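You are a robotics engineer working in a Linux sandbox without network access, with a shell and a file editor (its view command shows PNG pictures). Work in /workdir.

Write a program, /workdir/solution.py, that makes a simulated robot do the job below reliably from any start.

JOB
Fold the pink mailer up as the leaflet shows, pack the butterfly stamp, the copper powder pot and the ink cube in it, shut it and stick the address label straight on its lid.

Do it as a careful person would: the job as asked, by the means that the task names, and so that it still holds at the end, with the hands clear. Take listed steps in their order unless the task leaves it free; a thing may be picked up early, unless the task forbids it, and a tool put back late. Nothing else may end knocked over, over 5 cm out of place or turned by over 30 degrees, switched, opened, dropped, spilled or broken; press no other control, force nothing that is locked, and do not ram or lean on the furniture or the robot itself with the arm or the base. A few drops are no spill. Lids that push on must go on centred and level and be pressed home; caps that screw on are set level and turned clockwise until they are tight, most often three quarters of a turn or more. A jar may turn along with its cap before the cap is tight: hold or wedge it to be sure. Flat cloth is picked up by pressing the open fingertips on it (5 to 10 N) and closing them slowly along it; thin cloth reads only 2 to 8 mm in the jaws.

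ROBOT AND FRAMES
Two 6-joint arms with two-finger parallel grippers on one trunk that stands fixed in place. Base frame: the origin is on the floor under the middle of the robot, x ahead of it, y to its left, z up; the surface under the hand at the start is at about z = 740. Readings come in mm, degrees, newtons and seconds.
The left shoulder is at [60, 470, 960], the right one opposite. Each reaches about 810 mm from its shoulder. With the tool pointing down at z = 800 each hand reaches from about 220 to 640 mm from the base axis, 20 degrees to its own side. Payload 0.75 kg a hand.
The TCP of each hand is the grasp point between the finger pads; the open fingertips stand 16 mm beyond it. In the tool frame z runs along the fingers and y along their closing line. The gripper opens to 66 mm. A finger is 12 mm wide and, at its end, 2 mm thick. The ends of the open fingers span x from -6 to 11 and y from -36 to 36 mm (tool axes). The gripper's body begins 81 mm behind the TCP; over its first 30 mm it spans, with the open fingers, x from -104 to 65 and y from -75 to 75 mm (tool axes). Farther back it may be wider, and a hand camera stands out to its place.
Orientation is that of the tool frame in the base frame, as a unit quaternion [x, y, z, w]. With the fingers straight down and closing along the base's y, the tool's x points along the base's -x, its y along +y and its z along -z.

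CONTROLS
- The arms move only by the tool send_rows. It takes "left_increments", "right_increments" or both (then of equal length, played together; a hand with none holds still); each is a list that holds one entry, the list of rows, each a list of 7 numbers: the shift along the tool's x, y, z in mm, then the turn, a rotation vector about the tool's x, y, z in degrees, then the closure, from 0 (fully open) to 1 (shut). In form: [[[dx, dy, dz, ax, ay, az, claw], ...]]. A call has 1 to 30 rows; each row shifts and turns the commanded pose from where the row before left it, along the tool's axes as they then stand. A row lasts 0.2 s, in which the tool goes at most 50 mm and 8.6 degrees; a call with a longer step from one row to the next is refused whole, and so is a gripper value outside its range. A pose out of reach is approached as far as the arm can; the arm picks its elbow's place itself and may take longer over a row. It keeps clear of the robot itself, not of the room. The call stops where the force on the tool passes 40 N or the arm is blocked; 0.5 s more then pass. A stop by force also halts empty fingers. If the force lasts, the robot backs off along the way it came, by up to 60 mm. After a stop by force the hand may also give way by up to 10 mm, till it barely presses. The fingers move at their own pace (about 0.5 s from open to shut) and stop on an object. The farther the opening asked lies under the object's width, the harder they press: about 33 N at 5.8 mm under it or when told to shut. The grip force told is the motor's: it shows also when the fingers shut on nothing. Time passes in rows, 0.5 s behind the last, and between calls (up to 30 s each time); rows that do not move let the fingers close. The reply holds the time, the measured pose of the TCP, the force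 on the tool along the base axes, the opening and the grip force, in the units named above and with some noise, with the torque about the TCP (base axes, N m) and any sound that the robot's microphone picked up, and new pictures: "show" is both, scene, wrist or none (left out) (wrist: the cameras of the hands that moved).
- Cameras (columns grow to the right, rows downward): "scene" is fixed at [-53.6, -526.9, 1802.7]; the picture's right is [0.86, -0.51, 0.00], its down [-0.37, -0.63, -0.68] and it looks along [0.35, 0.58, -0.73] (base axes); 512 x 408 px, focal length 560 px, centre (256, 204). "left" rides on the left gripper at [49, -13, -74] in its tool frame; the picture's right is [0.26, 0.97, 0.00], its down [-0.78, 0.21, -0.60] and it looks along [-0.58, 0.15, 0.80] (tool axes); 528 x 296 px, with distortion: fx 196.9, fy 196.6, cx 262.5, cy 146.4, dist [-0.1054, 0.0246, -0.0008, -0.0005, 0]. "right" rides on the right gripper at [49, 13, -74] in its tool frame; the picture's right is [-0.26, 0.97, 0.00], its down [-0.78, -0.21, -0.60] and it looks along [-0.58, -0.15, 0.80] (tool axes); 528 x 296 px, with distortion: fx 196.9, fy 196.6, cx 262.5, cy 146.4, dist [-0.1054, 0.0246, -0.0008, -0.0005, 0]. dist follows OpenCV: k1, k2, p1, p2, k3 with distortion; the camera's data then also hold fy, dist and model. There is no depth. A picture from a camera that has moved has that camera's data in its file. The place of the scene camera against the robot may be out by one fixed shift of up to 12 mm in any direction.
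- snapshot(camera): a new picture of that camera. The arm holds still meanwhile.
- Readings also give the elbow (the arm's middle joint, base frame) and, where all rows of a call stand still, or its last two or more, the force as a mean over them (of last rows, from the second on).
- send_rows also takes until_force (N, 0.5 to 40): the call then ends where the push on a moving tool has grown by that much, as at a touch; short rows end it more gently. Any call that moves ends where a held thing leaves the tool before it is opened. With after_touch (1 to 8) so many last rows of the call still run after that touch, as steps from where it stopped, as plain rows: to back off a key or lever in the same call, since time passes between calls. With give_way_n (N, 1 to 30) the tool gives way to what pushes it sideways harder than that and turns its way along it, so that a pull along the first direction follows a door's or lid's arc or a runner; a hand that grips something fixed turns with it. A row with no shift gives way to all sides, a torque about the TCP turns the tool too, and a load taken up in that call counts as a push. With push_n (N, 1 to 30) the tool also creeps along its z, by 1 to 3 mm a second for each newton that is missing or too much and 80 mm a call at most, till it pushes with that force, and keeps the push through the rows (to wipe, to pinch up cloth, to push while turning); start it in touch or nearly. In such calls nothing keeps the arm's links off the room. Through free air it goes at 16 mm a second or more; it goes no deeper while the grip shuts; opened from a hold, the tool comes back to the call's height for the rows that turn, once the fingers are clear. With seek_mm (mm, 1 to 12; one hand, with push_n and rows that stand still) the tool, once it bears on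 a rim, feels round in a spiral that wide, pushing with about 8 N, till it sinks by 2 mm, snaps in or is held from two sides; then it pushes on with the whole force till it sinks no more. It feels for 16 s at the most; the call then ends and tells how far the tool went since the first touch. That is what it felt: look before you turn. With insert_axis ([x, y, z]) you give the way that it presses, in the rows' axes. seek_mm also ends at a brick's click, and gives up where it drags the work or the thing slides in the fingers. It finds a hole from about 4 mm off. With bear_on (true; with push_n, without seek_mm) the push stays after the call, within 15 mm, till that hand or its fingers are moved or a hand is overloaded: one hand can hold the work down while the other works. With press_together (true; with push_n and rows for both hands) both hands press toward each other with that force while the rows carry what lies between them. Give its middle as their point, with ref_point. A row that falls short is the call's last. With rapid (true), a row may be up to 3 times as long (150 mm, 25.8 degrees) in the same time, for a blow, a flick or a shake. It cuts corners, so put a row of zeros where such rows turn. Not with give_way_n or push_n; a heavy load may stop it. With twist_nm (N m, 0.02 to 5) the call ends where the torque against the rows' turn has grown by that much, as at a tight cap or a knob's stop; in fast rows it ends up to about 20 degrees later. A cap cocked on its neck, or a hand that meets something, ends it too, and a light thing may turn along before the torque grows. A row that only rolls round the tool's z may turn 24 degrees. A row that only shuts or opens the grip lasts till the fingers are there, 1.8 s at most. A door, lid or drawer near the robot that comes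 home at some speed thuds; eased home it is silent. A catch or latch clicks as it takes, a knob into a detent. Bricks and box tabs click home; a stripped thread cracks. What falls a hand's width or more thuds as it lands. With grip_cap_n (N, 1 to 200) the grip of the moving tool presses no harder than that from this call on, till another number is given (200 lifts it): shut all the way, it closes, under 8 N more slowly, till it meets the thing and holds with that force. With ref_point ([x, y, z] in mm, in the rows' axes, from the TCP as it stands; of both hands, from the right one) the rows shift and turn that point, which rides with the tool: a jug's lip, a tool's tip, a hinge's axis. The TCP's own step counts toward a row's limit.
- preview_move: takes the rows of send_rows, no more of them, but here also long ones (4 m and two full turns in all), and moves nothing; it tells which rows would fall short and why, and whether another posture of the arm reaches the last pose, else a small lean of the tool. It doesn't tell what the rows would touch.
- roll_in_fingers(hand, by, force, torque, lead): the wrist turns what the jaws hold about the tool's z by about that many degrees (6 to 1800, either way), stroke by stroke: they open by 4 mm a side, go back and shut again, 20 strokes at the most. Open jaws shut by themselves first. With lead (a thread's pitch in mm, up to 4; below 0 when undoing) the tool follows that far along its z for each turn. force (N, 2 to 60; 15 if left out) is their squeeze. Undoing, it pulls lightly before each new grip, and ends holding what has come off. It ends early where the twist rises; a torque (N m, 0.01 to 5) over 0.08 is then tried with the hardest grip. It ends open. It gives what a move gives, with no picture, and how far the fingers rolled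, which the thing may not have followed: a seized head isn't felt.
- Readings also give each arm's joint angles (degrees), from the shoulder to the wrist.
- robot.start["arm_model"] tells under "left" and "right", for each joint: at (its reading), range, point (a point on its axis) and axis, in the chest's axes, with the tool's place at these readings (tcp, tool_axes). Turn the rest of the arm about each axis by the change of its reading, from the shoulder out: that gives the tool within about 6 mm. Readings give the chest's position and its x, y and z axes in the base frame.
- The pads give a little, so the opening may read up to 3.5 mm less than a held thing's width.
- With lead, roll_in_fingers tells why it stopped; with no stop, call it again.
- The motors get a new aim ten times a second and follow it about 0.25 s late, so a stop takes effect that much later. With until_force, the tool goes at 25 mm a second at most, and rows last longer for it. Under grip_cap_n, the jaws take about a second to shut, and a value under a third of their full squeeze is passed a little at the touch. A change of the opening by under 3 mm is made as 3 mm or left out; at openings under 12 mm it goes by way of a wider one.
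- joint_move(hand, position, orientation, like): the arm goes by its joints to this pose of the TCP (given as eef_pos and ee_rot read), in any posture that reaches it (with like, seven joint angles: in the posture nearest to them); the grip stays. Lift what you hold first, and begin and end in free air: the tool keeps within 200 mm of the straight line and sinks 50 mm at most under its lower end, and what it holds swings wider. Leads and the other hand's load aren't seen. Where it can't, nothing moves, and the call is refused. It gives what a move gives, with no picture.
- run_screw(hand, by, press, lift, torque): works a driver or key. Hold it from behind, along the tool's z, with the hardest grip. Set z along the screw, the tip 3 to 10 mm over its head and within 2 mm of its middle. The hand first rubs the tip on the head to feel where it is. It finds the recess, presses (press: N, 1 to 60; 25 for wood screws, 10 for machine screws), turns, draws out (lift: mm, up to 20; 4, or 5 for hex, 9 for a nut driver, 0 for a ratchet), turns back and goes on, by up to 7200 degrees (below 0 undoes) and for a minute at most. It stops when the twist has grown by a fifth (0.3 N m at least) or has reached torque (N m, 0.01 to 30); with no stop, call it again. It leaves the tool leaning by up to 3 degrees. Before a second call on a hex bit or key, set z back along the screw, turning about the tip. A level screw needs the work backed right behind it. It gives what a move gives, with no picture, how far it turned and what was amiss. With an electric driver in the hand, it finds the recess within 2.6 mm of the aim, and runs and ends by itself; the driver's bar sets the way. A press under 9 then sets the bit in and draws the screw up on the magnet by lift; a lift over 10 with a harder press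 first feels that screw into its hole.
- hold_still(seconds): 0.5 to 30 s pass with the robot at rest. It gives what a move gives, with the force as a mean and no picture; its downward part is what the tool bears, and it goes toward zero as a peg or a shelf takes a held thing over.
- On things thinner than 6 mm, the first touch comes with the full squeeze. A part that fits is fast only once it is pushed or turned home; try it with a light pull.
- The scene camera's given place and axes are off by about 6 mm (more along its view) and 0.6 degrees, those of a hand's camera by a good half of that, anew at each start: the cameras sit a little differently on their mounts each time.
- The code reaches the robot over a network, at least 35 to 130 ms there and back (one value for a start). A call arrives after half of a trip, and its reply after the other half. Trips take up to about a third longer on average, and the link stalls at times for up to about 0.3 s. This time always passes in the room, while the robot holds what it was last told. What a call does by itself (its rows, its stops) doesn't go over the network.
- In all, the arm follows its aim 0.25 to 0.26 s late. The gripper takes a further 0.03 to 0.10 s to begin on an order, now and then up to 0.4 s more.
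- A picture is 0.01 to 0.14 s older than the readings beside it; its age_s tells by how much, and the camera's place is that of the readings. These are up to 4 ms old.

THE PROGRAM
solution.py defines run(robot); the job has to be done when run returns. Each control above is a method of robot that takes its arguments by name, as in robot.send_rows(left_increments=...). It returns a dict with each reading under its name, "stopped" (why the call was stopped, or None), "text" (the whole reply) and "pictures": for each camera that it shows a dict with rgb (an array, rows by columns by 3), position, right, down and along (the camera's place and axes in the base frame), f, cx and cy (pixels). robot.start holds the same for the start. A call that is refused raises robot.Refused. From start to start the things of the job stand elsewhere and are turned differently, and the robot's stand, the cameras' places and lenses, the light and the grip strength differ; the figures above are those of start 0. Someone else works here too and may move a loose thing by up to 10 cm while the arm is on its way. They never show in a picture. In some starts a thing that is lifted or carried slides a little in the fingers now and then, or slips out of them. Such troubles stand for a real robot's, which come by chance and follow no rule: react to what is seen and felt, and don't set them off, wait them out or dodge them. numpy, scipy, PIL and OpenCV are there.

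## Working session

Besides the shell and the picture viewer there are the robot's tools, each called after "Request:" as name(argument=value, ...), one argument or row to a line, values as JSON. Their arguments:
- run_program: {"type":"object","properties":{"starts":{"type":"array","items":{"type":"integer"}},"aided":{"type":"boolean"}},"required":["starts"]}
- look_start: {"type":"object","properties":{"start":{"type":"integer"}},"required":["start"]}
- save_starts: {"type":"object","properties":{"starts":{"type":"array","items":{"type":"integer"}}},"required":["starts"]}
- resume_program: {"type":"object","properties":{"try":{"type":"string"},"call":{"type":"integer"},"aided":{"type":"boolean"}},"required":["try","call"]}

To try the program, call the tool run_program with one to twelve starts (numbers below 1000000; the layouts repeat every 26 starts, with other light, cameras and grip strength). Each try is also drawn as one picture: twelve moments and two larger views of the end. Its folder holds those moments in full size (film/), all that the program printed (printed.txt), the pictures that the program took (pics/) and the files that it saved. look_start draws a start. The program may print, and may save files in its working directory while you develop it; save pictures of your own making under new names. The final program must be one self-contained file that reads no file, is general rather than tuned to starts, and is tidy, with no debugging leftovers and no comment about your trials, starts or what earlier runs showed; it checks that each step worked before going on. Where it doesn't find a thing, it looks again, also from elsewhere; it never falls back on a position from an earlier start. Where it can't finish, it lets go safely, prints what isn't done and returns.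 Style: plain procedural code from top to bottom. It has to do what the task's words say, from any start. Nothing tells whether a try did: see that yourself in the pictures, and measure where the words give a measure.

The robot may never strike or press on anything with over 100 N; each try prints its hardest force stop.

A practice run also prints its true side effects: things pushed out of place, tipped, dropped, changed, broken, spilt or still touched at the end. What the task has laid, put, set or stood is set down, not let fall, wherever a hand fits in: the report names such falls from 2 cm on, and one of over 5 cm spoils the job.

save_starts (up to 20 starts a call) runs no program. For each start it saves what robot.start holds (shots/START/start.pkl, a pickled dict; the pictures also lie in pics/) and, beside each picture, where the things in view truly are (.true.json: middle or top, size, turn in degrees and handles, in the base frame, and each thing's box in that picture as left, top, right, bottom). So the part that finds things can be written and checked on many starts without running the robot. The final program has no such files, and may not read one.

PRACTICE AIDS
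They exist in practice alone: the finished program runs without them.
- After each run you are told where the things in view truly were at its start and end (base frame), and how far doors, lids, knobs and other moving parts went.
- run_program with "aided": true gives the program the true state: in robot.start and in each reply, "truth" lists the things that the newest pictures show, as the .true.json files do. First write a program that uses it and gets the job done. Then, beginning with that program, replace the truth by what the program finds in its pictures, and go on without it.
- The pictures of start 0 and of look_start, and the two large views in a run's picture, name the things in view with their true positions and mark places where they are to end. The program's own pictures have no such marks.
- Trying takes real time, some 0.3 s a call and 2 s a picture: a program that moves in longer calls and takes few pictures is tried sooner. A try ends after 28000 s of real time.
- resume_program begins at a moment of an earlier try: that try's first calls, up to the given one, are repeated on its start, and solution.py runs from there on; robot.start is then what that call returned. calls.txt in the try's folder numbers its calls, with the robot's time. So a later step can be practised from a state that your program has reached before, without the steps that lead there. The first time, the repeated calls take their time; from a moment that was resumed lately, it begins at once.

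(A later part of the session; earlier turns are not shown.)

Request:
run_program(
  starts=[0,19,14,16,7,22,10,23],
  aided=true,
)

```text
start 0: the program ran to its end; ended at 526 s after 286 calls; force stops 0; side effects: none; picture: runs/066_start0/film.png
truly, at the start (base frame, mm): pink mailer middle [328.0, 163.0, 741.0], turned -86.0 degrees; butterfly stamp middle [546.0, 392.0, 752.0], turned 32.0 degrees; pink mailer inside top [332.0, 163.0, 743.0], turned -86.0 degrees; copper powder pot middle [277.0, 418.0, 758.0], turned -10.0 degrees; ink cube middle [353.0, 412.0, 750.0], turned 131.0 degrees; address label middle [466.0, -140.0, 815.0], turned -53.0 degrees; pink mailer left inner wall middle [316.0, 336.0, 741.0], turned to -0.0 degrees (shut 90.0, open 0.0); pink mailer left wall top middle [318.0, 307.0, 741.0], turned to -0.0 degrees (shut 90.0, open 0.0); pink mailer left back ear middle [397.0, 275.0, 741.0], turned to 0.0 degrees (shut 90.0, open 0.0); pink mailer left outer wall middle [320.0, 278.0, 741.0], turned to -0.0 degrees (shut 90.0, open 0.0); pink mailer right inner wall middle [340.0, -11.0, 741.0], turned to -0.0 degrees (shut 90.0, open 0.0); pink mailer right wall top middle [338.0, 18.0, 741.0], turned to -0.0 degrees (shut 90.0, open 0.0); pink mailer right front ear middle [259.0, 51.0, 741.0], turned to -0.0 degrees (shut 90.0, open 0.0); pink mailer right outer wall middle [336.0, 48.0, 741.0], turned to -0.0 degrees (shut 90.0, open 0.0); pink mailer left lid wing middle [476.0, 270.0, 741.0], turned to 0.0 degrees (shut 90.0, open 0.0); pink mailer left front ear middle [244.0, 265.0, 741.0], turned to -0.0 degrees (shut 90.0, open 0.0)
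truly, at the end (base frame, mm): pink mailer middle [386.0, 117.0, 741.0], turned -85.0 degrees; butterfly stamp middle [546.0, 392.0, 752.0], turned 32.0 degrees; pink mailer inside top [390.0, 117.0, 743.0], turned -85.0 degrees; copper powder pot middle [277.0, 418.0, 758.0], turned -10.0 degrees; ink cube middle [353.0, 412.0, 750.0], turned 131.0 degrees; address label middle [466.0, -140.0, 815.0], turned -53.0 degrees; pink mailer right front ear middle [359.0, 28.0, 770.0], turned to 87.9 degrees (shut 90.0, open 0.0); pink mailer left front ear middle [344.0, 199.0, 770.0], turned to 87.4 degrees (shut 90.0, open 0.0); pink mailer left wall top middle [373.0, 261.0, 742.0], turned to 0.2 degrees (shut 90.0, open 0.0); pink mailer left inner wall middle [371.0, 290.0, 742.0], turned to -0.0 degrees (shut 90.0, open 0.0); pink mailer left outer wall middle [376.0, 231.0, 742.0], turned to 0.1 degrees (shut 90.0, open 0.0); pink mailer right wall top middle [398.0, -28.0, 742.0], turned to 0.1 degrees (shut 90.0, open 0.0); pink mailer right outer wall middle [395.0, 2.0, 742.0], turned to 0.1 degrees (shut 90.0, open 0.0); pink mailer right inner wall middle [401.0, -57.0, 742.0], turned to -0.0 degrees (shut 90.0, open 0.0); pink mailer left back ear middle [438.0, 206.0, 774.0], turned to 90.2 degrees (shut 90.0, open 0.0); pink mailer front wall middle [329.0, 112.0, 767.0], turned to 79.2 degrees (shut 90.0, open 0.0)
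truly, parts that move: pink mailer left inner wall turns from 90 (shut) to 0 (open) degrees: -0 at the start, -0 to -0 on the way, -0 at the end; pink mailer left wall top turns from 90 (shut) to 0 (open) degrees: -0 at the start, -0 to 0.2 on the way, 0.2 at the end; pink mailer left back ear turns from 90 (shut) to 0 (open) degrees: 0 at the start, 0 to 172 on the way, 90.2 at the end; pink mailer left outer wall turns from 90 (shut) to 0 (open) degrees: -0 at the start, -0 to 3.7 on the way, 0.1 at the end; pink mailer right inner wall turns from 90 (shut) to 0 (open) degrees: -0 at the start, -0 to -0 on the way, -0 at the end; pink mailer right wall top turns from 90 (shut) to 0 (open) degrees: -0 at the start, -0 to 0.1 on the way, 0.1 at the end; pink mailer right front ear turns from 90 (shut) to 0 (open) degrees: -0 at the start, -71.3 to 171.2 on the way, 87.9 at the end; pink mailer right outer wall turns from 90 (shut) to 0 (open) degrees: -0 at the start, -0 to 0.6 on the way, 0.1 at the end
left [-0.8 -0.1  0.2  0.8  0.2 -7.7] [-2.6  2.3  4.2] [ 0.1 -0.2  0.1]
right [-1.3 -0.4 -0.3  4.2  0.5 -1. ] [-1.3 -1.  -3.1] [ 0.1 -0.2 -0. ]
calibrated on 12 of 12 chi 1.34
Trouble while trying to set the front wall upright: the right hand cannot reach [392. 116. 752.]
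Trouble while trying to set the front wall upright: the right hand cannot reach [392. 116. 753.]
Trouble while trying to set the front wall upright: the right hand cannot reach [392. 116. 753.]
FAILED step 10 could not set the front wall upright at call 286: [387. 121. -85.] F=79 B=34 Lfe=87 Lbe=90 Rfe=88 Rbe=90

start 19: the program ran to its end; ended at 885 s after 483 calls; force stops 0; side effects: kit box right side is still touched; kit box right inner is still touched; kit box front is still touched; picture: runs/066_start19/film.png
truly, at the start (base frame, mm): pink mailer middle [303.0, 123.0, 741.0], turned -113.0 degrees; butterfly stamp middle [346.0, 401.0, 752.0], turned 148.0 degrees; pink mailer inside top [307.0, 122.0, 743.0], turned -113.0 degrees; copper powder pot middle [551.0, 281.0, 758.0], turned -150.0 degrees; ink cube middle [292.0, 492.0, 750.0], turned 126.0 degrees; address label middle [429.0, -179.0, 815.0], turned -91.0 degrees; pink mailer right outer wall middle [259.0, 18.0, 741.0], turned to -0.0 degrees (shut 90.0, open 0.0); pink mailer right wall top middle [247.0, -10.0, 741.0], turned to -0.0 degrees (shut 90.0, open 0.0); pink mailer right back ear middle [332.0, -5.0, 741.0], turned to 0.0 degrees (shut 90.0, open 0.0); pink mailer right inner wall middle [236.0, -37.0, 741.0], turned to -0.0 degrees (shut 90.0, open 0.0); pink mailer right front ear middle [191.0, 54.0, 741.0], turned to -0.0 degrees (shut 90.0, open 0.0); pink mailer back wall middle [375.0, 93.0, 741.0], turned to -0.0 degrees (shut 90.0, open 0.0); pink mailer right lid wing middle [409.0, -25.0, 741.0], turned to 0.0 degrees (shut 90.0, open 0.0); pink mailer front wall middle [232.0, 154.0, 741.0], turned to 0.0 degrees (shut 90.0, open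 0.0); pink mailer lid middle [446.0, 63.0, 741.0], turned to -0.0 degrees (shut 90.0, open 0.0); pink mailer left back ear middle [416.0, 192.0, 741.0], turned to 0.0 degrees (shut 90.0, open 0.0)
truly, at the end (base frame, mm): pink mailer middle [352.0, -16.0, 741.0], turned -89.0 degrees; pink mailer inside top [356.0, -16.0, 743.0], turned -89.0 degrees; copper powder pot middle [551.0, 281.0, 758.0], turned -150.0 degrees; ink cube middle [292.0, 492.0, 750.0], turned 126.0 degrees; address label middle [429.0, -179.0, 815.0], turned -91.0 degrees; pink mailer right front ear middle [323.0, -102.0, 768.0], turned to 89.5 degrees (shut 90.0, open 0.0); pink mailer right inner wall middle [353.0, -98.0, 769.0], turned to 92.4 degrees (shut 90.0, open 0.0); pink mailer right outer wall middle [354.0, -104.0, 768.0], turned to 90.0 degrees (shut 90.0, open 0.0); pink mailer right wall top middle [354.0, -101.0, 795.0], turned to 88.2 degrees (shut 90.0, open 0.0); pink mailer front wall middle [300.0, -17.0, 768.0], turned to 87.6 degrees (shut 90.0, open 0.0); pink mailer right lid wing middle [411.0, -111.0, 845.0], turned to -0.6 degrees (shut 90.0, open 0.0); pink mailer back wall middle [405.0, -15.0, 768.0], turned to 87.0 degrees (shut 90.0, open 0.0); pink mailer lid middle [409.0, -15.0, 844.0], turned to -0.3 degrees (shut 90.0, open 0.0); label feeder middle [467.0, -180.0, 777.0], turned -91.0 degrees; pink mailer left front ear middle [320.0, 70.0, 768.0], turned to 85.4 degrees (shut 90.0, open 0.0); pink mailer tuck flap middle [414.0, -15.0, 917.0], turned to -0.0 degrees (shut 90.0, open 0.0)
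truly, parts that move: pink mailer right outer wall turns from 90 (shut) to 0 (open) degrees: -0 at the start, -0 to 91.3 on the way, 90 at the end; pink mailer right wall top turns from 90 (shut) to 0 (open) degrees: -0 at the start, -0 to 91.1 on the way, 88.2 at the end; pink mailer right back ear turns from 90 (shut) to 0 (open) degrees: 0 at the start, 0 to 172 on the way, 89.4 at the end; pink mailer right inner wall turns from 90 (shut) to 0 (open) degrees: -0 at the start, -0 to 108.4 on the way, 92.4 at the end; pink mailer right front ear turns from 90 (shut) to 0 (open) degrees: -0 at the start, -73.8 to 168.7 on the way, 89.5 at the end; pink mailer back wall turns from 90 (shut) to 0 (open) degrees: -0 at the start, -0 to 87.1 on the way, 87 at the end; pink mailer right lid wing turns from 90 (shut) to 0 (open) degrees: 0 at the start, -0.7 to 0 on the way, -0.6 at the end; pink mailer front wall turns from 90 (shut) to 0 (open) degrees: 0 at the start, 0 to 159.8 on the way, 87.6 at the end
left [-0.1 -0.1 -0.1 -0.3  1.4  1.9] [-0.6  2.7 -0.7] [-0.2  0.  -0. ]
right [-0.1 -0.  -0.   1.2  0.6  1.6] [-1.2 -3.6 -2.7] [ 0.2 -0.2  0. ]
calibrated on 12 of 12 chi 0.29
Trouble while trying to roll the left side over: the inner wall has not come round
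Trouble while trying to roll the left side over: the inner wall has not come round
Trouble while trying to roll the left side over: the inner wall has not come round
Trouble while trying to roll the left side over: the inner wall has not come round
FAILED step 15 could not roll the left side over at call 483: [350. -14. -88.] F=88 B=87 Lfe=85 Lbe=88 Lout=40 Ltop=48 Lin=8 Rfe=90 Rbe=89 Rout=90 Rtop=88 Rin=92

start 14: the program ran to its end; ended at 1204 s after 638 calls; force stops 1, the hardest at 40 N; side effects: none; picture: runs/066_start14/film.png
truly, at the start (base frame, mm): pink mailer middle [333.0, -14.0, 741.0], turned -76.0 degrees; butterfly stamp middle [352.0, 253.0, 752.0], turned 50.0 degrees; pink mailer inside top [337.0, -13.0, 743.0], turned -76.0 degrees; copper powder pot middle [432.0, 247.0, 758.0], turned -67.0 degrees; ink cube middle [522.0, 238.0, 750.0], turned -45.0 degrees; address label middle [514.0, -321.0, 815.0], turned -128.0 degrees; pink mailer right outer wall middle [360.0, -126.0, 741.0], turned to -0.0 degrees (shut 90.0, open 0.0); pink mailer right wall top middle [367.0, -155.0, 741.0], turned to -0.0 degrees (shut 90.0, open 0.0); pink mailer right front ear middle [284.0, -136.0, 741.0], turned to -0.0 degrees (shut 90.0, open 0.0); pink mailer right back ear middle [433.0, -100.0, 741.0], turned to 0.0 degrees (shut 90.0, open 0.0); pink mailer right inner wall middle [374.0, -183.0, 741.0], turned to -0.0 degrees (shut 90.0, open 0.0); pink mailer front wall middle [258.0, -32.0, 741.0], turned to 0.0 degrees (shut 90.0, open 0.0); pink mailer back wall middle [409.0, 4.0, 741.0], turned to -0.0 degrees (shut 90.0, open 0.0); pink mailer right lid wing middle [507.0, -71.0, 741.0], turned to 0.0 degrees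 (shut 90.0, open 0.0); pink mailer lid middle [483.0, 22.0, 741.0], turned to -0.0 degrees (shut 90.0, open 0.0); pink mailer left outer wall middle [306.0, 98.0, 741.0], turned to -0.0 degrees (shut 90.0, open 0.0)
truly, at the end (base frame, mm): address label middle [420.0, -17.0, 794.0], turned -83.0 degrees; pink mailer left wall top middle [404.0, 91.0, 794.0], turned to 94.5 degrees (shut 90.0, open 0.0); pink mailer right wall top middle [425.0, -78.0, 795.0], turned to 83.8 degrees (shut 90.0, open 0.0); pink mailer left outer wall middle [403.0, 94.0, 768.0], turned to 89.5 degrees (shut 90.0, open 0.0); pink mailer left lid wing middle [406.0, 79.0, 774.0], turned to 103.3 degrees (shut 90.0, open 0.0); pink mailer left inner wall middle [404.0, 87.0, 768.0], turned to 84.7 degrees (shut 90.0, open 0.0); pink mailer right lid wing middle [424.0, -69.0, 773.0], turned to 93.1 degrees (shut 90.0, open 0.0); pink mailer right outer wall middle [425.0, -81.0, 768.0], turned to 89.5 degrees (shut 90.0, open 0.0); pink mailer right inner wall middle [424.0, -74.0, 770.0], turned to 95.4 degrees (shut 90.0, open 0.0); pink mailer lid middle [415.0, 7.0, 792.0], turned to 91.5 degrees (shut 90.0, open 0.0); pink mailer front wall middle [363.0, 0.0, 768.0], turned to 89.3 degrees (shut 90.0, open 0.0); pink mailer back wall middle [465.0, 13.0, 768.0], turned to 91.2 degrees (shut 90.0, open 0.0); label feeder middle [544.0, -345.0, 777.0], turned -128.0 degrees; mailer leaflet middle [700.0, -5.0, 873.0], turned -90.0 degrees
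truly, parts that move: pink mailer right outer wall turns from 90 (shut) to 0 (open) degrees: -0 at the start, -0 to 90.5 on the way, 89.5 at the end; pink mailer right wall top turns from 90 (shut) to 0 (open) degrees: -0 at the start, -0 to 98.2 on the way, 83.8 at the end; pink mailer right front ear turns from 90 (shut) to 0 (open) degrees: -0 at the start, -71.8 to 169.9 on the way, 89.4 at the end; pink mailer right back ear turns from 90 (shut) to 0 (open) degrees: 0 at the start, 0 to 172 on the way, 89.4 at the end; pink mailer right inner wall turns from 90 (shut) to 0 (open) degrees: -0 at the start, -0 to 106.3 on the way, 95.4 at the end; pink mailer front wall turns from 90 (shut) to 0 (open) degrees: 0 at the start, 0 to 159.1 on the way, 89.3 at the end; pink mailer back wall turns from 90 (shut) to 0 (open) degrees: -0 at the start, -0 to 91.3 on the way, 91.2 at the end; pink mailer right lid wing turns from 90 (shut) to 0 (open) degrees: 0 at the start, 0 to 172 on the way, 93.1 at the end
left [-0.1  0.1  0.  -1.1  0.9 -2.7] [2.6 0.1 1.7] [-0.1 -0.2  0. ]
right [-1.6 -0.2 -0.1  4.9  0.3  5.5] [-0.1  2.2 -1.9] [-0.2  0.1  0. ]
calibrated on 11 of 12 chi 0.51
Trouble while trying to crease the left side: stopped in row 6 (right hand): the force on the tool passed its limit at 40 N (the readings are from after the stop); the commanded pose is now the measured one
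step 14 (crease the left side) took 2 tries
ended after step 22, call 638, 1609 s real

start 16: the program ran to its end; ended at 886 s after 479 calls; force stops 0; side effects: kit box right side is still touched; kit box right inner is still touched; kit box front is still touched; picture: runs/066_start16/film.png
truly, at the start (base frame, mm): pink mailer middle [285.0, -89.0, 741.0], turned -92.0 degrees; butterfly stamp middle [455.0, 141.0, 752.0], turned -155.0 degrees; pink mailer inside top [289.0, -89.0, 743.0], turned -92.0 degrees; copper powder pot middle [325.0, 283.0, 758.0], turned 96.0 degrees; ink cube middle [526.0, 238.0, 750.0], turned 178.0 degrees; address label middle [413.0, -360.0, 815.0], turned -123.0 degrees; pink mailer back wall middle [363.0, -92.0, 741.0], turned to -0.0 degrees (shut 90.0, open 0.0); pink mailer right back ear middle [359.0, -199.0, 741.0], turned to 0.0 degrees (shut 90.0, open 0.0); pink mailer right outer wall middle [282.0, -204.0, 741.0], turned to -0.0 degrees (shut 90.0, open 0.0); pink mailer lid middle [440.0, -94.0, 741.0], turned to -0.0 degrees (shut 90.0, open 0.0); pink mailer right wall top middle [281.0, -234.0, 741.0], turned to -0.0 degrees (shut 90.0, open 0.0); pink mailer right lid wing middle [437.0, -190.0, 741.0], turned to 0.0 degrees (shut 90.0, open 0.0); pink mailer front wall middle [208.0, -87.0, 741.0], turned to 0.0 degrees (shut 90.0, open 0.0); pink mailer left inner wall middle [291.0, 84.0, 741.0], turned to 0.0 degrees (shut 90.0, open 0.0); pink mailer left back ear middle [365.0, 16.0, 741.0], turned to 0.0 degrees (shut 90.0, open 0.0); pink mailer right front ear middle [205.0, -194.0, 741.0], turned to -0.0 degrees (shut 90.0, open 0.0)
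truly, at the end (base frame, mm): pink mailer middle [401.0, -53.0, 742.0], turned -89.0 degrees; butterfly stamp middle [564.0, 151.0, 752.0], turned -170.0 degrees; pink mailer inside top [405.0, -53.0, 744.0], turned -89.0 degrees; ink cube middle [526.0, 238.0, 750.0], turned 178.0 degrees; address label middle [413.0, -360.0, 815.0], turned -123.0 degrees; pink mailer right front ear middle [372.0, -138.0, 767.0], turned to 89.5 degrees (shut 90.0, open 0.0); pink mailer right inner wall middle [402.0, -134.0, 769.0], turned to 86.7 degrees (shut 90.0, open 0.0); pink mailer right outer wall middle [402.0, -141.0, 769.0], turned to 90.0 degrees (shut 90.0, open 0.0); pink mailer right wall top middle [402.0, -137.0, 795.0], turned to 93.9 degrees (shut 90.0, open 0.0); pink mailer front wall middle [348.0, -54.0, 768.0], turned to 88.9 degrees (shut 90.0, open 0.0); pink mailer right lid wing middle [454.0, -148.0, 846.0], turned to 0.0 degrees (shut 90.0, open 0.0); pink mailer back wall middle [452.0, -52.0, 769.0], turned to 89.5 degrees (shut 90.0, open 0.0); pink mailer lid middle [452.0, -52.0, 845.0], turned to -0.4 degrees (shut 90.0, open 0.0); pink mailer left lid wing middle [451.0, 44.0, 846.0], turned to 0.0 degrees (shut 90.0, open 0.0); pink mailer tuck flap middle [453.0, -52.0, 918.0], turned to -0.0 degrees (shut 90.0, open 0.0); pink mailer left front ear middle [365.0, 43.0, 767.0], turned to 57.7 degrees (shut 90.0, open 0.0)
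truly, parts that move: pink mailer back wall turns from 90 (shut) to 0 (open) degrees: -0 at the start, -0 to 91.8 on the way, 89.5 at the end; pink mailer right back ear turns from 90 (shut) to 0 (open) degrees: 0 at the start, 0 to 172 on the way, 89.4 at the end; pink mailer right outer wall turns from 90 (shut) to 0 (open) degrees: -0 at the start, -0 to 90.9 on the way, 90 at the end; pink mailer lid turns from 90 (shut) to 0 (open) degrees: -0 at the start, -0.6 to -0 on the way, -0.4 at the end; pink mailer right wall top turns from 90 (shut) to 0 (open) degrees: -0 at the start, -0 to 99.4 on the way, 93.9 at the end; pink mailer right lid wing turns from 90 (shut) to 0 (open) degrees: 0 at the start, 0 to 0.1 on the way, 0 at the end; pink mailer front wall turns from 90 (shut) to 0 (open) degrees: 0 at the start, 0 to 160.9 on the way, 88.9 at the end; pink mailer left inner wall turns from 90 (shut) to 0 (open) degrees: 0 at the start, -0.8 to 5.5 on the way, -0.8 at the end
left [-1.9 -0.4  0.2  5.   1.7 -0.8] [-2.  -2.8  3. ] [-0.1 -0.3  0. ]
right [-0.  -0.8  0.5  1.1  0.1  1.9] [ 0.7  2.2 -0.4] [-0.8 -0.1  0. ]
calibrated on 12 of 12 chi 0.5
Trouble while trying to roll the left side over: the inner wall has not come round
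Trouble while trying to roll the left side over: the inner wall has not come round
Trouble while trying to roll the left side over: the inner wall has not come round
Trouble while trying to roll the left side over: the inner wall has not come round
FAILED step 15 could not roll the left side over at call 479: [398. -55. -89.] F=89 B=90 Lfe=58 Lbe=90 Lout=40 Ltop=48 Lin=8 Rfe=90 Rbe=92 Rout=90 Rtop=94 Rin=87

start 7: the program ran to its end; ended at 1378 s after 721 calls; force stops 2, the hardest at 44 N; side effects: none; picture: runs/066_start7/film.png
truly, at the start (base frame, mm): pink mailer middle [360.0, 17.0, 741.0], turned 120.0 degrees; butterfly stamp middle [434.0, 386.0, 752.0], turned -65.0 degrees; pink mailer inside top [356.0, 15.0, 743.0], turned 120.0 degrees; copper powder pot middle [304.0, 289.0, 758.0], turned 84.0 degrees; ink cube middle [406.0, 283.0, 750.0], turned 16.0 degrees; address label middle [497.0, -285.0, 815.0], turned -89.0 degrees; pink mailer back wall middle [292.0, -22.0, 741.0], turned to -0.0 degrees (shut 90.0, open 0.0); pink mailer lid middle [225.0, -60.0, 741.0], turned to -0.0 degrees (shut 90.0, open 0.0); pink mailer right back ear middle [240.0, 72.0, 741.0], turned to 0.0 degrees (shut 90.0, open 0.0); pink mailer left back ear middle [346.0, -115.0, 741.0], turned to 0.0 degrees (shut 90.0, open 0.0); pink mailer left lid wing middle [272.0, -144.0, 741.0], turned to 0.0 degrees (shut 90.0, open 0.0); pink mailer right outer wall middle [303.0, 117.0, 741.0], turned to -0.0 degrees (shut 90.0, open 0.0); pink mailer left outer wall middle [416.0, -83.0, 741.0], turned to -0.0 degrees (shut 90.0, open 0.0); pink mailer tuck flap middle [162.0, -96.0, 741.0], turned to -0.0 degrees (shut 90.0, open 0.0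); pink mailer front wall middle [427.0, 55.0, 741.0], turned to 0.0 degrees (shut 90.0, open 0.0); pink mailer right wall top middle [288.0, 143.0, 741.0], turned to 0.0 degrees (shut 90.0, open 0.0)
truly, at the end (base frame, mm): address label middle [422.0, -14.0, 794.0], turned -84.0 degrees; pink mailer left wall top middle [407.0, 92.0, 794.0], turned to 94.3 degrees (shut 90.0, open 0.0); pink mailer right wall top middle [425.0, -78.0, 794.0], turned to 92.7 degrees (shut 90.0, open 0.0); pink mailer left outer wall middle [406.0, 95.0, 768.0], turned to 89.5 degrees (shut 90.0, open 0.0); pink mailer left lid wing middle [409.0, 79.0, 774.0], turned to 103.3 degrees (shut 90.0, open 0.0); pink mailer left inner wall middle [407.0, 88.0, 768.0], turned to 84.9 degrees (shut 90.0, open 0.0); pink mailer right lid wing middle [425.0, -66.0, 773.0], turned to 101.2 degrees (shut 90.0, open 0.0); pink mailer right outer wall middle [426.0, -81.0, 768.0], turned to 89.5 degrees (shut 90.0, open 0.0); pink mailer right inner wall middle [425.0, -74.0, 768.0], turned to 86.6 degrees (shut 90.0, open 0.0); pink mailer lid middle [416.0, 7.0, 792.0], turned to 91.5 degrees (shut 90.0, open 0.0); pink mailer front wall middle [364.0, 1.0, 768.0], turned to 89.3 degrees (shut 90.0, open 0.0); pink mailer back wall middle [467.0, 12.0, 768.0], turned to 91.2 degrees (shut 90.0, open 0.0); label feeder middle [536.0, -284.0, 777.0], turned -89.0 degrees; mailer leaflet middle [686.0, 127.0, 873.0], turned -93.0 degrees
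truly, parts that move: pink mailer back wall turns from 90 (shut) to 0 (open) degrees: -0 at the start, -0 to 91.2 on the way, 91.2 at the end; pink mailer lid turns from 90 (shut) to 0 (open) degrees: -0 at the start, -0.3 to 91.5 on the way, 91.5 at the end; pink mailer right back ear turns from 90 (shut) to 0 (open) degrees: 0 at the start, 0 to 172 on the way, 89.4 at the end; pink mailer left back ear turns from 90 (shut) to 0 (open) degrees: 0 at the start, 0 to 172 on the way, 89.4 at the end; pink mailer left lid wing turns from 90 (shut) to 0 (open) degrees: 0 at the start, 0 to 172 on the way, 103.3 at the end; pink mailer right outer wall turns from 90 (shut) to 0 (open) degrees: -0 at the start, -0 to 92 on the way, 89.5 at the end; pink mailer left outer wall turns from 90 (shut) to 0 (open) degrees: -0 at the start, -0 to 90.5 on the way, 89.5 at the end; pink mailer tuck flap turns from 90 (shut) to 0 (open) degrees: -0 at the start, -0 to 116.9 on the way, 88.1 at the end
left [ 0.1  0.4 -0.2 -0.9  0.7 -2.1] [-1.3 -0.  -1.6] [-0.2  0.   0. ]
right [ 0.1  0.5 -0.5 -0.9  1.8  2.5] [-3.7 -3.4  0.3] [ 0.4 -0.1  0. ]
calibrated on 12 of 12 chi 0.46
Trouble while trying to turn the blank: stopped in row 13 (right hand): the force on the tool passed its limit at 40 N (the readings are from after the stop); the commanded pose is now the measured one
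step 2 (turn the blank) took 6 tries
Trouble while trying to crease the left side: stopped in row 6 (right hand): the force on the tool passed its limit at 44 N (the readings are from after the stop); the commanded pose is now the measured one
step 14 (crease the left side) took 2 tries
ended after step 22, call 721, 1829 s real

start 22: the program ran to its end; ended at 962 s after 553 calls; force stops 6, the hardest at 42 N; side effects: kit box left back ear is still touched; picture: runs/066_start22/film.png
truly, at the start (base frame, mm): pink mailer middle [332.0, 89.0, 741.0], turned -122.0 degrees; butterfly stamp middle [531.0, 355.0, 752.0], turned 36.0 degrees; pink mailer inside top [336.0, 87.0, 743.0], turned -122.0 degrees; copper powder pot middle [339.0, 298.0, 758.0], turned -120.0 degrees; ink cube middle [413.0, 411.0, 750.0], turned 118.0 degrees; address label middle [361.0, -252.0, 815.0], turned -82.0 degrees; pink mailer left front ear middle [324.0, 221.0, 741.0], turned to -0.0 degrees (shut 90.0, open 0.0); pink mailer left inner wall middle [424.0, 237.0, 741.0], turned to -0.0 degrees (shut 90.0, open 0.0); pink mailer right outer wall middle [272.0, -9.0, 741.0], turned to -0.0 degrees (shut 90.0, open 0.0); pink mailer left wall top middle [409.0, 212.0, 741.0], turned to -0.0 degrees (shut 90.0, open 0.0); pink mailer right wall top middle [256.0, -34.0, 741.0], turned to -0.0 degrees (shut 90.0, open 0.0); pink mailer right back ear middle [341.0, -43.0, 741.0], turned to 0.0 degrees (shut 90.0, open 0.0); pink mailer right inner wall middle [241.0, -59.0, 741.0], turned to 0.0 degrees (shut 90.0, open 0.0); pink mailer left outer wall middle [393.0, 187.0, 741.0], turned to -0.0 degrees (shut 90.0, open 0.0); pink mailer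 right front ear middle [211.0, 39.0, 741.0], turned to -0.0 degrees (shut 90.0, open 0.0); pink mailer back wall middle [399.0, 48.0, 741.0], turned to -0.0 degrees (shut 90.0, open 0.0)
truly, at the end (base frame, mm): pink mailer middle [318.0, 58.0, 745.0], turned -59.0 degrees; butterfly stamp middle [531.0, 355.0, 752.0], turned 36.0 degrees; pink mailer inside top [322.0, 60.0, 746.0], turned -59.0 degrees; copper powder pot middle [339.0, 298.0, 758.0], turned -120.0 degrees; ink cube middle [413.0, 411.0, 750.0], turned 118.0 degrees; address label middle [350.0, -283.0, 815.0], turned -85.0 degrees; pink mailer left back ear middle [310.0, 152.0, 780.0], turned to 89.5 degrees (shut 90.0, open 0.0); pink mailer left outer wall middle [260.0, 157.0, 745.0], turned to 0.5 degrees (shut 90.0, open 0.0); pink mailer left front ear middle [244.0, 112.0, 772.0], turned to 90.9 degrees (shut 90.0, open 0.0); pink mailer left wall top middle [245.0, 183.0, 745.0], turned to 0.1 degrees (shut 90.0, open 0.0); pink mailer left lid wing middle [350.0, 188.0, 843.0], turned to 0.1 degrees (shut 90.0, open 0.0); pink mailer back wall middle [372.0, 90.0, 772.0], turned to 63.2 degrees (shut 90.0, open 0.0); pink mailer left inner wall middle [230.0, 208.0, 745.0], turned to -0.1 degrees (shut 90.0, open 0.0); pink mailer lid middle [398.0, 105.0, 842.0], turned to -0.4 degrees (shut 90.0, open 0.0); pink mailer front wall middle [268.0, 28.0, 767.0], turned to 78.0 degrees (shut 90.0, open 0.0); pink mailer tuck flap middle [424.0, 120.0, 909.0], turned to -0.0 degrees (shut 90.0, open 0.0)
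truly, parts that move: pink mailer left front ear turns from 90 (shut) to 0 (open) degrees: -0 at the start, -33.3 to 172 on the way, 90.9 at the end; pink mailer left inner wall turns from 90 (shut) to 0 (open) degrees: -0 at the start, -0.2 to -0 on the way, -0.1 at the end; pink mailer right outer wall turns from 90 (shut) to 0 (open) degrees: -0 at the start, -4 to 95 on the way, 21.6 at the end; pink mailer left wall top turns from 90 (shut) to 0 (open) degrees: -0 at the start, -0.1 to 0.2 on the way, 0.1 at the end; pink mailer right wall top turns from 90 (shut) to 0 (open) degrees: -0 at the start, -1.6 to 84.8 on the way, 19.4 at the end; pink mailer right back ear turns from 90 (shut) to 0 (open) degrees: 0 at the start, 0 to 172 on the way, 75 at the end; pink mailer right inner wall turns from 90 (shut) to 0 (open) degrees: 0 at the start, -1.2 to 126.6 on the way, 63.4 at the end; pink mailer left outer wall turns from 90 (shut) to 0 (open) degrees: -0 at the start, -0 to 6.6 on the way, 0.5 at the end
left [-0.3 -0.5  0.3  2.8 -1.1 -1.4] [-0.5 -1.1  3.8] [-0.2 -0.5  0. ]
right [-2.3 -0.3  0.8  4.1  2.2 -1.3] [ 1.4 -0.7 -1.5] [ 0.1  0.3 -0. ]
calibrated on 12 of 12 chi 0.48
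step 2 (turn the blank) took 3 tries
step 5 (fold the back wall) took 3 tries
Trouble while trying to crease the right side: stopped in row 6 (right hand): the force on the tool passed its limit at 41 N (the readings are from after the stop); the commanded pose is now the measured one
Trouble while trying to crease the right side: stopped in row 3 (right hand): the force on the tool passed its limit at 40 N (the readings are from after the stop); the commanded pose is now the measured one
step 11 (crease the right side) took 3 tries
Trouble while trying to roll the right side over: stopped in row 17 (right hand): the force on the tool passed its limit at 40 N (the readings are from after the stop); the commanded pose is now the measured one
Trouble while trying to roll the right side over: the inner wall has not come round
step 12 (roll the right side over) took 3 tries
Trouble while trying to latch the right side: stopped in row 8 (right hand): the force on the tool passed its limit at 40 N (the readings are from after the stop); the commanded pose is now the measured one
Trouble while trying to latch the right side: stopped in row 7 (right hand): the force on the tool passed its limit at 40 N (the readings are from after the stop); the commanded pose is now the measured one
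Trouble while trying to latch the right side: stopped in row 4 (right hand): the force on the tool passed its limit at 42 N (the readings are from after the stop); the commanded pose is now the measured one
FAILED step 13 could not latch the right side at call 553: [318.  55. -60.] T=3 F=78 B=63 Lfe=91 Lbe=90 Rfe=88 Rbe=72 Rout=90 Rtop=90 Rin=90

start 10: the program ran to its end; ended at 820 s after 463 calls; force stops 0; side effects: kit box right side is still touched; kit box right inner is still touched; picture: runs/066_start10/film.png
truly, at the start (base frame, mm): pink mailer middle [316.0, -63.0, 741.0], turned -88.0 degrees; butterfly stamp middle [586.0, 356.0, 752.0], turned -90.0 degrees; pink mailer inside top [320.0, -63.0, 743.0], turned -88.0 degrees; copper powder pot middle [471.0, 275.0, 758.0], turned -93.0 degrees; ink cube middle [518.0, 415.0, 750.0], turned 48.0 degrees; address label middle [407.0, -310.0, 815.0], turned -114.0 degrees; pink mailer front wall middle [239.0, -66.0, 741.0], turned to 0.0 degrees (shut 90.0, open 0.0); pink mailer left front ear middle [236.0, 41.0, 741.0], turned to -0.0 degrees (shut 90.0, open 0.0); pink mailer left outer wall middle [312.0, 52.0, 741.0], turned to -0.0 degrees (shut 90.0, open 0.0); pink mailer back wall middle [394.0, -60.0, 741.0], turned to -0.0 degrees (shut 90.0, open 0.0); pink mailer left inner wall middle [310.0, 111.0, 741.0], turned to -0.0 degrees (shut 90.0, open 0.0); pink mailer right front ear middle [243.0, -173.0, 741.0], turned to -0.0 degrees (shut 90.0, open 0.0); pink mailer right outer wall middle [320.0, -178.0, 741.0], turned to -0.0 degrees (shut 90.0, open 0.0); pink mailer left wall top middle [311.0, 82.0, 741.0], turned to -0.0 degrees (shut 90.0, open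 0.0); pink mailer left back ear middle [389.0, 47.0, 741.0], turned to 0.0 degrees (shut 90.0, open 0.0); pink mailer right back ear middle [397.0, -168.0, 741.0], turned to 0.0 degrees (shut 90.0, open 0.0)
truly, at the end (base frame, mm): pink mailer middle [401.0, -49.0, 741.0], turned -89.0 degrees; butterfly stamp middle [586.0, 356.0, 752.0], turned -90.0 degrees; pink mailer inside top [405.0, -49.0, 743.0], turned -89.0 degrees; copper powder pot middle [471.0, 275.0, 758.0], turned -93.0 degrees; ink cube middle [518.0, 415.0, 750.0], turned 48.0 degrees; address label middle [407.0, -310.0, 815.0], turned -114.0 degrees; pink mailer right front ear middle [373.0, -135.0, 767.0], turned to 89.7 degrees (shut 90.0, open 0.0); pink mailer right inner wall middle [403.0, -131.0, 770.0], turned to 98.5 degrees (shut 90.0, open 0.0); pink mailer right outer wall middle [403.0, -137.0, 768.0], turned to 90.3 degrees (shut 90.0, open 0.0); pink mailer right wall top middle [403.0, -134.0, 795.0], turned to 82.0 degrees (shut 90.0, open 0.0); pink mailer front wall middle [349.0, -50.0, 768.0], turned to 87.7 degrees (shut 90.0, open 0.0); pink mailer right lid wing middle [460.0, -144.0, 845.0], turned to 0.0 degrees (shut 90.0, open 0.0); pink mailer back wall middle [454.0, -48.0, 768.0], turned to 87.2 degrees (shut 90.0, open 0.0); pink mailer lid middle [458.0, -48.0, 844.0], turned to 0.2 degrees (shut 90.0, open 0.0); pink mailer left front ear middle [369.0, 38.0, 767.0], turned to 82.6 degrees (shut 90.0, open 0.0); pink mailer tuck flap middle [461.0, -48.0, 917.0], turned to -0.0 degrees (shut 90.0, open 0.0)
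truly, parts that move: pink mailer front wall turns from 90 (shut) to 0 (open) degrees: 0 at the start, 0 to 154.7 on the way, 87.7 at the end; pink mailer left front ear turns from 90 (shut) to 0 (open) degrees: -0 at the start, -57.6 to 162.3 on the way, 82.6 at the end; pink mailer left outer wall turns from 90 (shut) to 0 (open) degrees: -0 at the start, -0.2 to 9 on the way, 0 at the end; pink mailer back wall turns from 90 (shut) to 0 (open) degrees: -0 at the start, -0 to 87.4 on the way, 87.2 at the end; pink mailer left inner wall turns from 90 (shut) to 0 (open) degrees: -0 at the start, -0.7 to 4 on the way, -0.7 at the end; pink mailer right front ear turns from 90 (shut) to 0 (open) degrees: -0 at the start, -57.6 to 170.1 on the way, 89.7 at the end; pink mailer right outer wall turns from 90 (shut) to 0 (open) degrees: -0 at the start, -0 to 90.8 on the way, 90.3 at the end; pink mailer left wall top turns from 90 (shut) to 0 (open) degrees: -0 at the start, -0 to 34.5 on the way, 34.4 at the end
left [-0.8  0.4 -0.1  2.3 -2.1  2.3] [-1.6 -1.6  1.2] [-0.2 -0.  -0. ]
right [ 0.8  0.3 -0.4 -3.7 -0.6  2.1] [1.5 2.8 1.9] [ 0.  -0.2  0. ]
calibrated on 12 of 12 chi 0.5
Trouble while trying to roll the left side over: the inner wall has not come round
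Trouble while trying to roll the left side over: the inner wall has not come round
Trouble while trying to roll the left side over: the inner wall has not come round
Trouble while trying to roll the left side over: the inner wall has not come round
FAILED step 15 could not roll the left side over at call 463: [408. -54. -90.] F=88 B=87 Lfe=83 Lbe=71 Lout=40 Ltop=48 Lin=8 Rfe=90 Rbe=92 Rout=90 Rtop=82 Rin=98

start 23: the program ran to its end; ended at 972 s after 518 calls; force stops 0; side effects: kit box right side is still touched; kit box right inner is still touched; picture: runs/066_start23/film.png
truly, at the start (base frame, mm): pink mailer middle [332.0, -33.0, 741.0], turned -118.0 degrees; butterfly stamp middle [455.0, 206.0, 752.0], turned 76.0 degrees; pink mailer inside top [335.0, -35.0, 743.0], turned -118.0 degrees; copper powder pot middle [380.0, 243.0, 758.0], turned -6.0 degrees; ink cube middle [293.0, 287.0, 750.0], turned -74.0 degrees; address label middle [508.0, -315.0, 815.0], turned -87.0 degrees; pink mailer right outer wall middle [277.0, -134.0, 741.0], turned to -0.0 degrees (shut 90.0, open 0.0); pink mailer right front ear middle [213.0, -91.0, 741.0], turned to -0.0 degrees (shut 90.0, open 0.0); pink mailer front wall middle [264.0, 4.0, 741.0], turned to 0.0 degrees (shut 90.0, open 0.0); pink mailer right wall top middle [263.0, -161.0, 741.0], turned to -0.0 degrees (shut 90.0, open 0.0); pink mailer right back ear middle [348.0, -164.0, 741.0], turned to 0.0 degrees (shut 90.0, open 0.0); pink mailer back wall middle [401.0, -71.0, 741.0], turned to -0.0 degrees (shut 90.0, open 0.0); pink mailer right inner wall middle [249.0, -186.0, 741.0], turned to 0.0 degrees (shut 90.0, open 0.0); pink mailer left inner wall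 middle [415.0, 119.0, 741.0], turned to -0.0 degrees (shut 90.0, open 0.0); pink mailer left front ear middle [316.0, 97.0, 741.0], turned to -0.0 degrees (shut 90.0, open 0.0); pink mailer left outer wall middle [387.0, 68.0, 741.0], turned to -0.0 degrees (shut 90.0, open 0.0)
truly, at the end (base frame, mm): pink mailer middle [405.0, -54.0, 742.0], turned -90.0 degrees; butterfly stamp middle [487.0, 237.0, 752.0], turned 20.0 degrees; pink mailer inside top [409.0, -54.0, 743.0], turned -90.0 degrees; copper powder pot middle [380.0, 243.0, 758.0], turned -6.0 degrees; address label middle [508.0, -315.0, 815.0], turned -87.0 degrees; pink mailer right front ear middle [376.0, -140.0, 767.0], turned to 89.4 degrees (shut 90.0, open 0.0); pink mailer right inner wall middle [406.0, -136.0, 770.0], turned to 97.8 degrees (shut 90.0, open 0.0); pink mailer right outer wall middle [406.0, -143.0, 768.0], turned to 89.6 degrees (shut 90.0, open 0.0); pink mailer right wall top middle [406.0, -139.0, 795.0], turned to 82.7 degrees (shut 90.0, open 0.0); pink mailer front wall middle [353.0, -55.0, 768.0], turned to 88.1 degrees (shut 90.0, open 0.0); pink mailer right lid wing middle [459.0, -150.0, 845.0], turned to 0.0 degrees (shut 90.0, open 0.0); pink mailer back wall middle [457.0, -54.0, 768.0], turned to 89.5 degrees (shut 90.0, open 0.0); pink mailer lid middle [458.0, -54.0, 844.0], turned to -0.3 degrees (shut 90.0, open 0.0); pink mailer tuck flap middle [459.0, -54.0, 917.0], turned to -0.0 degrees (shut 90.0, open 0.0); pink mailer left lid wing middle [457.0, 42.0, 845.0], turned to 0.0 degrees (shut 90.0, open 0.0); pink mailer left back ear middle [435.0, 37.0, 767.0], turned to 73.3 degrees (shut 90.0, open 0.0)
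truly, parts that move: pink mailer right outer wall turns from 90 (shut) to 0 (open) degrees: -0 at the start, -0 to 90.5 on the way, 89.6 at the end; pink mailer right front ear turns from 90 (shut) to 0 (open) degrees: -0 at the start, -74.2 to 167.8 on the way, 89.4 at the end; pink mailer front wall turns from 90 (shut) to 0 (open) degrees: 0 at the start, 0 to 159.9 on the way, 88.1 at the end; pink mailer right wall top turns from 90 (shut) to 0 (open) degrees: -0 at the start, -0 to 98.6 on the way, 82.7 at the end; pink mailer right back ear turns from 90 (shut) to 0 (open) degrees: 0 at the start, 0 to 172 on the way, 89.4 at the end; pink mailer back wall turns from 90 (shut) to 0 (open) degrees: -0 at the start, -0 to 91 on the way, 89.5 at the end; pink mailer right inner wall turns from 90 (shut) to 0 (open) degrees: 0 at the start, 0 to 110.5 on the way, 97.8 at the end; pink mailer left inner wall turns from 90 (shut) to 0 (open) degrees: -0 at the start, -0.4 to 4.8 on the way, -0.4 at the end
left [-0.1 -0.6  0.2 -0.1  1.5  0.5] [ 8.9 -1.3 -0.5] [ 0.3 -0.3 -0. ]
right [-0.5 -0.6  0.5  2.7 -0.1  0.4] [ 3.6  0.9 -5.9] [0.2 0.1 0. ]
calibrated on 12 of 12 chi 0.45
step 2 (turn the blank) took 3 tries
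Trouble while trying to roll the left side over: the inner wall has not come round
Trouble while trying to roll the left side over: the inner wall has not come round
Trouble while trying to roll the left side over: the inner wall has not come round
Trouble while trying to roll the left side over: the inner wall has not come round
FAILED step 15 could not roll the left side over at call 518: [401. -52. -89.] F=88 B=90 Lfe=40 Lbe=73 Lout=40 Ltop=48 Lin=8 Rfe=89 Rbe=90 Rout=90 Rtop=83 Rin=98
```

```bash
cd /workdir && cat tmp/n.sh; for r in 066_start19 066_start16 066_start10 066_start23 066_start14; do echo "--- $r"; tmp/n.sh $r 14 15 190 | head -12; done
```

```text
#!/bin/bash
# n.sh run a b : notes between steps a and b
awk -v a=$2 -v b=$3 '/== /{k=$3} k>=a && k<=b' /workdir/runs/$1/notes.txt | sed -e 's/| unknown.*|/|/' -e 's/TEXT ..stopped in/STOP/' -e 's/: the force on the tool passed its limit at//' -e 's/(the readings.*//' -e 's/  */ /g' -e 's/\. / /g' -e 's/\.\]/]/g' | cut -c1-${4:-190}
--- 066_start19
 360 == 14 crease the left side
 374 [356 -13 -90] Rfe=89 Rin=94 Rout=90 Rtop=87 F=89 B=87 Lfe=66 | moved [5.7 2.4 0.4] | crease_side:1278
 381 probe heeled [-6 -5 1] Rfe=89 Rin=93 Rout=90 Rtop=87 Lbe=58 Lfe=66 F=89 T=4 | l off [-1 1 1] w65.9 r off [ 1 -2 -5] w8.3 
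 385 probe up [-3 -2 0] Rfe=89 Rin=92 Rout=90 Rtop=88 Lfe=67 F=88 Lbe=59 | l off [-3 1 -2] w65.9 r off [ 1 -2 -5] w8.3 
 387 probe 70 [-3 -2 0] Rfe=89 Rin=92 Rout=90 Rtop=88 Lfe=67 F=88 Lbe=59 B=86 | l off [-2 2 -3] w42.1 r off [ 0 -1 -5] w8.3 
 389 probe 118 [-3 -2 0] Rfe=89 Rin=92 Rout=90 Rtop=88 Lfe=64 Lbe=59 F=88 B=87 Ltop=32 | l off [-2 1 -2] w9.7 r off [ 0 -1 -5] w8.3 
 394 [353 -15 -90] Rfe=89 Rin=92 Rout=90 Rtop=88 F=88 B=87 | moved [-3 -2 0] | crease_side:1294
 394 == 15 roll the left side over
 397 [353 -15 -90] Rfe=89 Rin=92 Rout=90 Rtop=88 F=88 B=87 | moved [0 0 0] | roll_side:1319
 403 probe over [-0 1 0] Rfe=90 Rin=92 Rout=90 Rtop=88 Lfe=66 Lbe=59 Ltop=32 F=88 | l off [-0 -1 -0] w49.3 r off [-1 -1 -5] w8.3 
 405 probe curl [-0 1 0] Rfe=90 Rin=92 Rout=90 Lfe=87 Rtop=88 Lbe=59 Ltop=32 F=88 | l off [3 0 4] w29.9 r off [-1 -1 -5] w8.3 
 408 probe pinch [1 0 0] Rfe=90 Lfe=90 Rin=92 Rout=90 Rtop=88 Lbe=59 Ltop=32 F=88 | l off [-3 1 0] w1.8 r off [ 0 -0 -5] w8.3 
--- 066_start16
 361 == 14 crease the left side
 373 [400 -52 -89] Rfe=89 Rout=90 Rin=86 Rtop=95 F=90 B=90 Lfe=58 | moved [-4.7 2.5 0.5] | crease_side:1278
 378 probe heeled [-0 -9 -1] Rfe=89 Rout=90 Rin=86 Rtop=95 Lfe=58 Lbe=72 F=90 T=5 | l off [2 1 1] w65.8 r off [ 4 -3 -7] w8.4 
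 382 probe up [-1 -5 -0] Rfe=90 Rin=87 Rout=90 Rtop=94 Lfe=59 F=88 Lbe=72 | l off [ 2 -3 -0] w65.8 r off [ 2 -2 -7] w8.4 
 384 probe 70 [-1 -5 -0] Rfe=90 Rin=87 Rout=90 Rtop=94 F=88 Lfe=59 Lbe=72 B=90 | l off [ 2 -2 -2] w42.2 r off [ 1 -2 -7] w8.4 
 386 probe 118 [-1 -5 -0] Rfe=90 Rin=87 Rout=90 Rtop=94 Lfe=59 Lbe=72 F=88 B=90 Ltop=31 | l off [ 2 -2 -1] w10.3 r off [ 1 -2 -7] w8.4 
 391 [399 -56 -90] Rfe=90 Rin=87 Rout=90 Rtop=94 F=88 B=90 Lfe=59 | moved [-1 -4 -0.4] | crease_side:1294
 391 == 15 roll the left side over
 394 [399 -56 -90] Rfe=90 Rin=87 Rout=90 Rtop=94 F=88 B=90 Lfe=59 | moved [0 0 0] | roll_side:1319
 399 probe over [0 0 0] Rfe=90 Rin=87 Rout=90 Rtop=94 Lfe=59 Lbe=72 Ltop=31 F=88 | l off [-0 -2 -2] w48.4 r off [ 1 -2 -7] w8.4 
 401 probe curl [0 0 0] Rfe=90 Rin=87 Rout=90 Rtop=94 Lfe=88 Lbe=72 F=88 B=90 | l off [11 5 26] w29.5 r off [ 1 -2 -7] w8.4 
 404 probe pinch [-1 1 1] Rfe=90 Rin=87 Rout=90 Rtop=94 Lfe=59 Lbe=72 Ltop=31 F=88 | l off [ 0 -1 -3] w0.0 r off [ 0 -2 -7] w8.4 
--- 066_start10
 344 == 14 crease the left side
 356 [409 -54 -90] Rfe=90 Rin=99 Rout=90 Rtop=82 F=88 B=87 Lfe=64 Lbe=71 | moved [ 3.5 0.9 -0.3] | crease_side:1278
 363 probe heeled [-2 -4 0] Rfe=89 Rin=99 Rout=90 Rtop=82 Lfe=64 Lbe=71 F=88 T=6 | l off [-1 1 -0] w65.5 r off [ 2 -3 -2] w8.4 
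 367 probe up [-1 -2 1] Rfe=90 Rin=99 Rout=90 Rtop=82 Lfe=65 F=88 Lbe=71 | l off [-2 2 -2] w65.5 r off [ 1 -2 -2] w8.4 
 369 probe 70 [-1 -2 1] Rfe=90 Rin=99 Rout=90 Rtop=82 Lfe=65 F=88 Lbe=71 B=87 | l off [-3 2 -4] w41.6 r off [ 0 -2 -2] w8.4 
 371 probe 118 [-1 -2 1] Rfe=90 Rin=99 Rout=90 Rtop=82 Lfe=65 Lbe=71 F=88 B=87 Ltop=34 | l off [-4 2 -3] w10.5 r off [ 0 -2 -2] w8.4 
 376 [408 -55 -90] Rfe=90 Rin=99 Rout=90 Rtop=82 F=88 B=87 Lfe=65 | moved [-1 -1 0.7] | crease_side:1294
 376 == 15 roll the left side over
 379 [408 -55 -90] Rfe=90 Rin=99 Rout=90 Rtop=82 F=88 B=87 Lfe=65 | moved [0 0 0] | roll_side:1319
 385 probe over [0 0 0] Rfe=90 Rin=99 Rout=90 Rtop=82 Lfe=65 Lbe=71 Ltop=34 F=88 | l off [ 0 1 -1] w50.2 r off [ 0 -1 -2] w8.4 
 387 probe curl [0 0 0] Rfe=90 Rin=99 Rout=90 Rtop=82 Lfe=91 Lbe=71 F=88 B=87 | l off [10 8 23] w29.8 r off [ 0 -1 -2] w8.4 
 390 probe pinch [-5 2 2] Rfe=90 Rin=99 Rout=90 Rtop=82 Lfe=91 Lbe=71 Ltop=34 F=89 | l off [-2 7 1] w0.0 r off [-1 -2 -2] w8.4 
--- 066_start23
 397 == 14 crease the left side
 407 [402 -53 -90] Rfe=89 Rin=99 Rout=90 Rtop=82 F=90 B=90 Lbe=73 Lfe=40 | moved [-2.6 1.7 -0.1] | crease_side:1278
 414 probe heeled [-0 -3 -0] Rfe=89 Rin=99 Rout=90 Rtop=82 Lfe=40 Lbe=73 F=90 T=7 | l off [-1 1 -0] w65.6 r off [ 0 -2 -1] w8.2 
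 418 probe up [ 0 -1 0] Rfe=89 Rin=98 Rout=90 Rtop=82 Lfe=41 Lbe=73 F=89 | l off [-6 1 -6] w65.6 r off [ 0 -2 -1] w8.2 
 420 probe 70 [ 0 -1 -0] Rfe=89 Rin=98 Rout=90 Rtop=82 F=89 Lfe=41 Lbe=73 B=90 | l off [-8 2 -7] w41.8 r off [-0 -2 -1] w8.2 
 422 probe 118 [ 0 -1 -0] Rfe=89 Rin=98 Rout=90 Rtop=82 Lfe=40 Lbe=73 F=89 Ltop=39 B=90 | l off [-8 2 -3] w9.2 r off [-0 -1 -1] w8.2 
 427 [402 -54 -90] Rfe=90 Rin=98 Rout=90 Rtop=82 F=89 B=90 Lbe=73 | moved [ 0 -1 -0.2] | crease_side:1294
 427 == 15 roll the left side over
 430 [403 -54 -90] Rfe=90 Rin=98 Rout=90 Rtop=82 F=89 B=90 Lbe=73 | moved [1 0 0] | roll_side:1319
 436 probe over [0 0 0] Rfe=90 Rin=98 Rout=90 Rtop=82 Lfe=40 Lbe=73 Ltop=39 F=89 | l off [-0 1 -2] w50.3 r off [-1 -1 -1] w8.2 
 438 probe curl [0 0 0] Rfe=90 Rin=98 Rout=90 Rtop=82 Lbe=73 Lfe=25 Ltop=39 F=90 B=90 | l off [3 4 5] w29.6 r off [-1 -1 -1] w8.2 
 441 probe pinch [0 0 0] Rfe=90 Rin=98 Rout=90 Rtop=82 Lbe=73 Lfe=25 Ltop=39 F=88 | l off [0 3 0] w0.0 r off [-1 -1 -1] w8.2 
--- 066_start14
 345 == 14 crease the left side
 348 STOP row 6 (right hand) 40 N 
 361 [419 6 -82] Rtop=82 Lfe=87 Rout=90 Rin=97 Lbe=86 | moved [ 3 -9 -2.3] | 
 372 [419 -54 -90] Rfe=89 Rin=98 Rout=90 Rtop=83 F=89 B=88 Lfe=87 Lbe=86 | moved [-1.1 0.6 -0 ] | crease_side:1278
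 379 probe heeled [-0 -2 0] Rfe=89 Rin=98 Rout=90 Rtop=83 Lfe=87 Lbe=86 F=89 T=6 | l off [ 2 -0 1] w65.7 r off [ 0 -3 -2] w8.4 
 383 probe up [-0 -1 0] Rfe=90 Rin=98 Rout=90 Rtop=83 Lin=4 Ltop=5 Lfe=89 Lout=87 F=89 Lbe=89 | l off [ 1 -1 -1] w66.0 r off [ 0 -2 -1] w8.4 
 385 probe 70 [-0 -1 0] Rfe=90 Rin=98 Rout=90 Rtop=83 Lin=10 Ltop=88 Lfe=90 F=89 Lout=90 Lbe=90 | l off [ 2 -0 2] w41.4 r off [ 0 -2 -1] w8.4 
 387 probe 118 [-0 -1 0] Rfe=90 Rin=98 Rout=90 Rtop=83 Lin=36 Lfe=89 Ltop=98 Lout=89 F=89 Lbe=89 B=88 | l off [ 4 -1 3] w10.2 r off [-0 -2 -1] w8.4 
 392 [420 -54 -90] Rfe=90 Rin=97 Rout=90 Rtop=83 F=89 B=88 Lin=16 Lfe=87 Lbe=89 | moved [ 1 -0 0] | crease_side:1294
 392 == 15 roll the left side over
 395 [420 -54 -90] Rfe=90 Rin=97 Rout=90 Rtop=83 F=89 B=88 Lin=16 Lfe=87 | moved [0 0 0] | roll_side:1319
 399 probe over [0 0 0] Rfe=90 Ltop=78 Rin=97 Rout=90 Rtop=83 Lin=20 Lout=86 Lfe=89 Lbe=89 F=89 | l off [-0 1 0] w48.6 r off [-1 -2 -2] w8.4 
```

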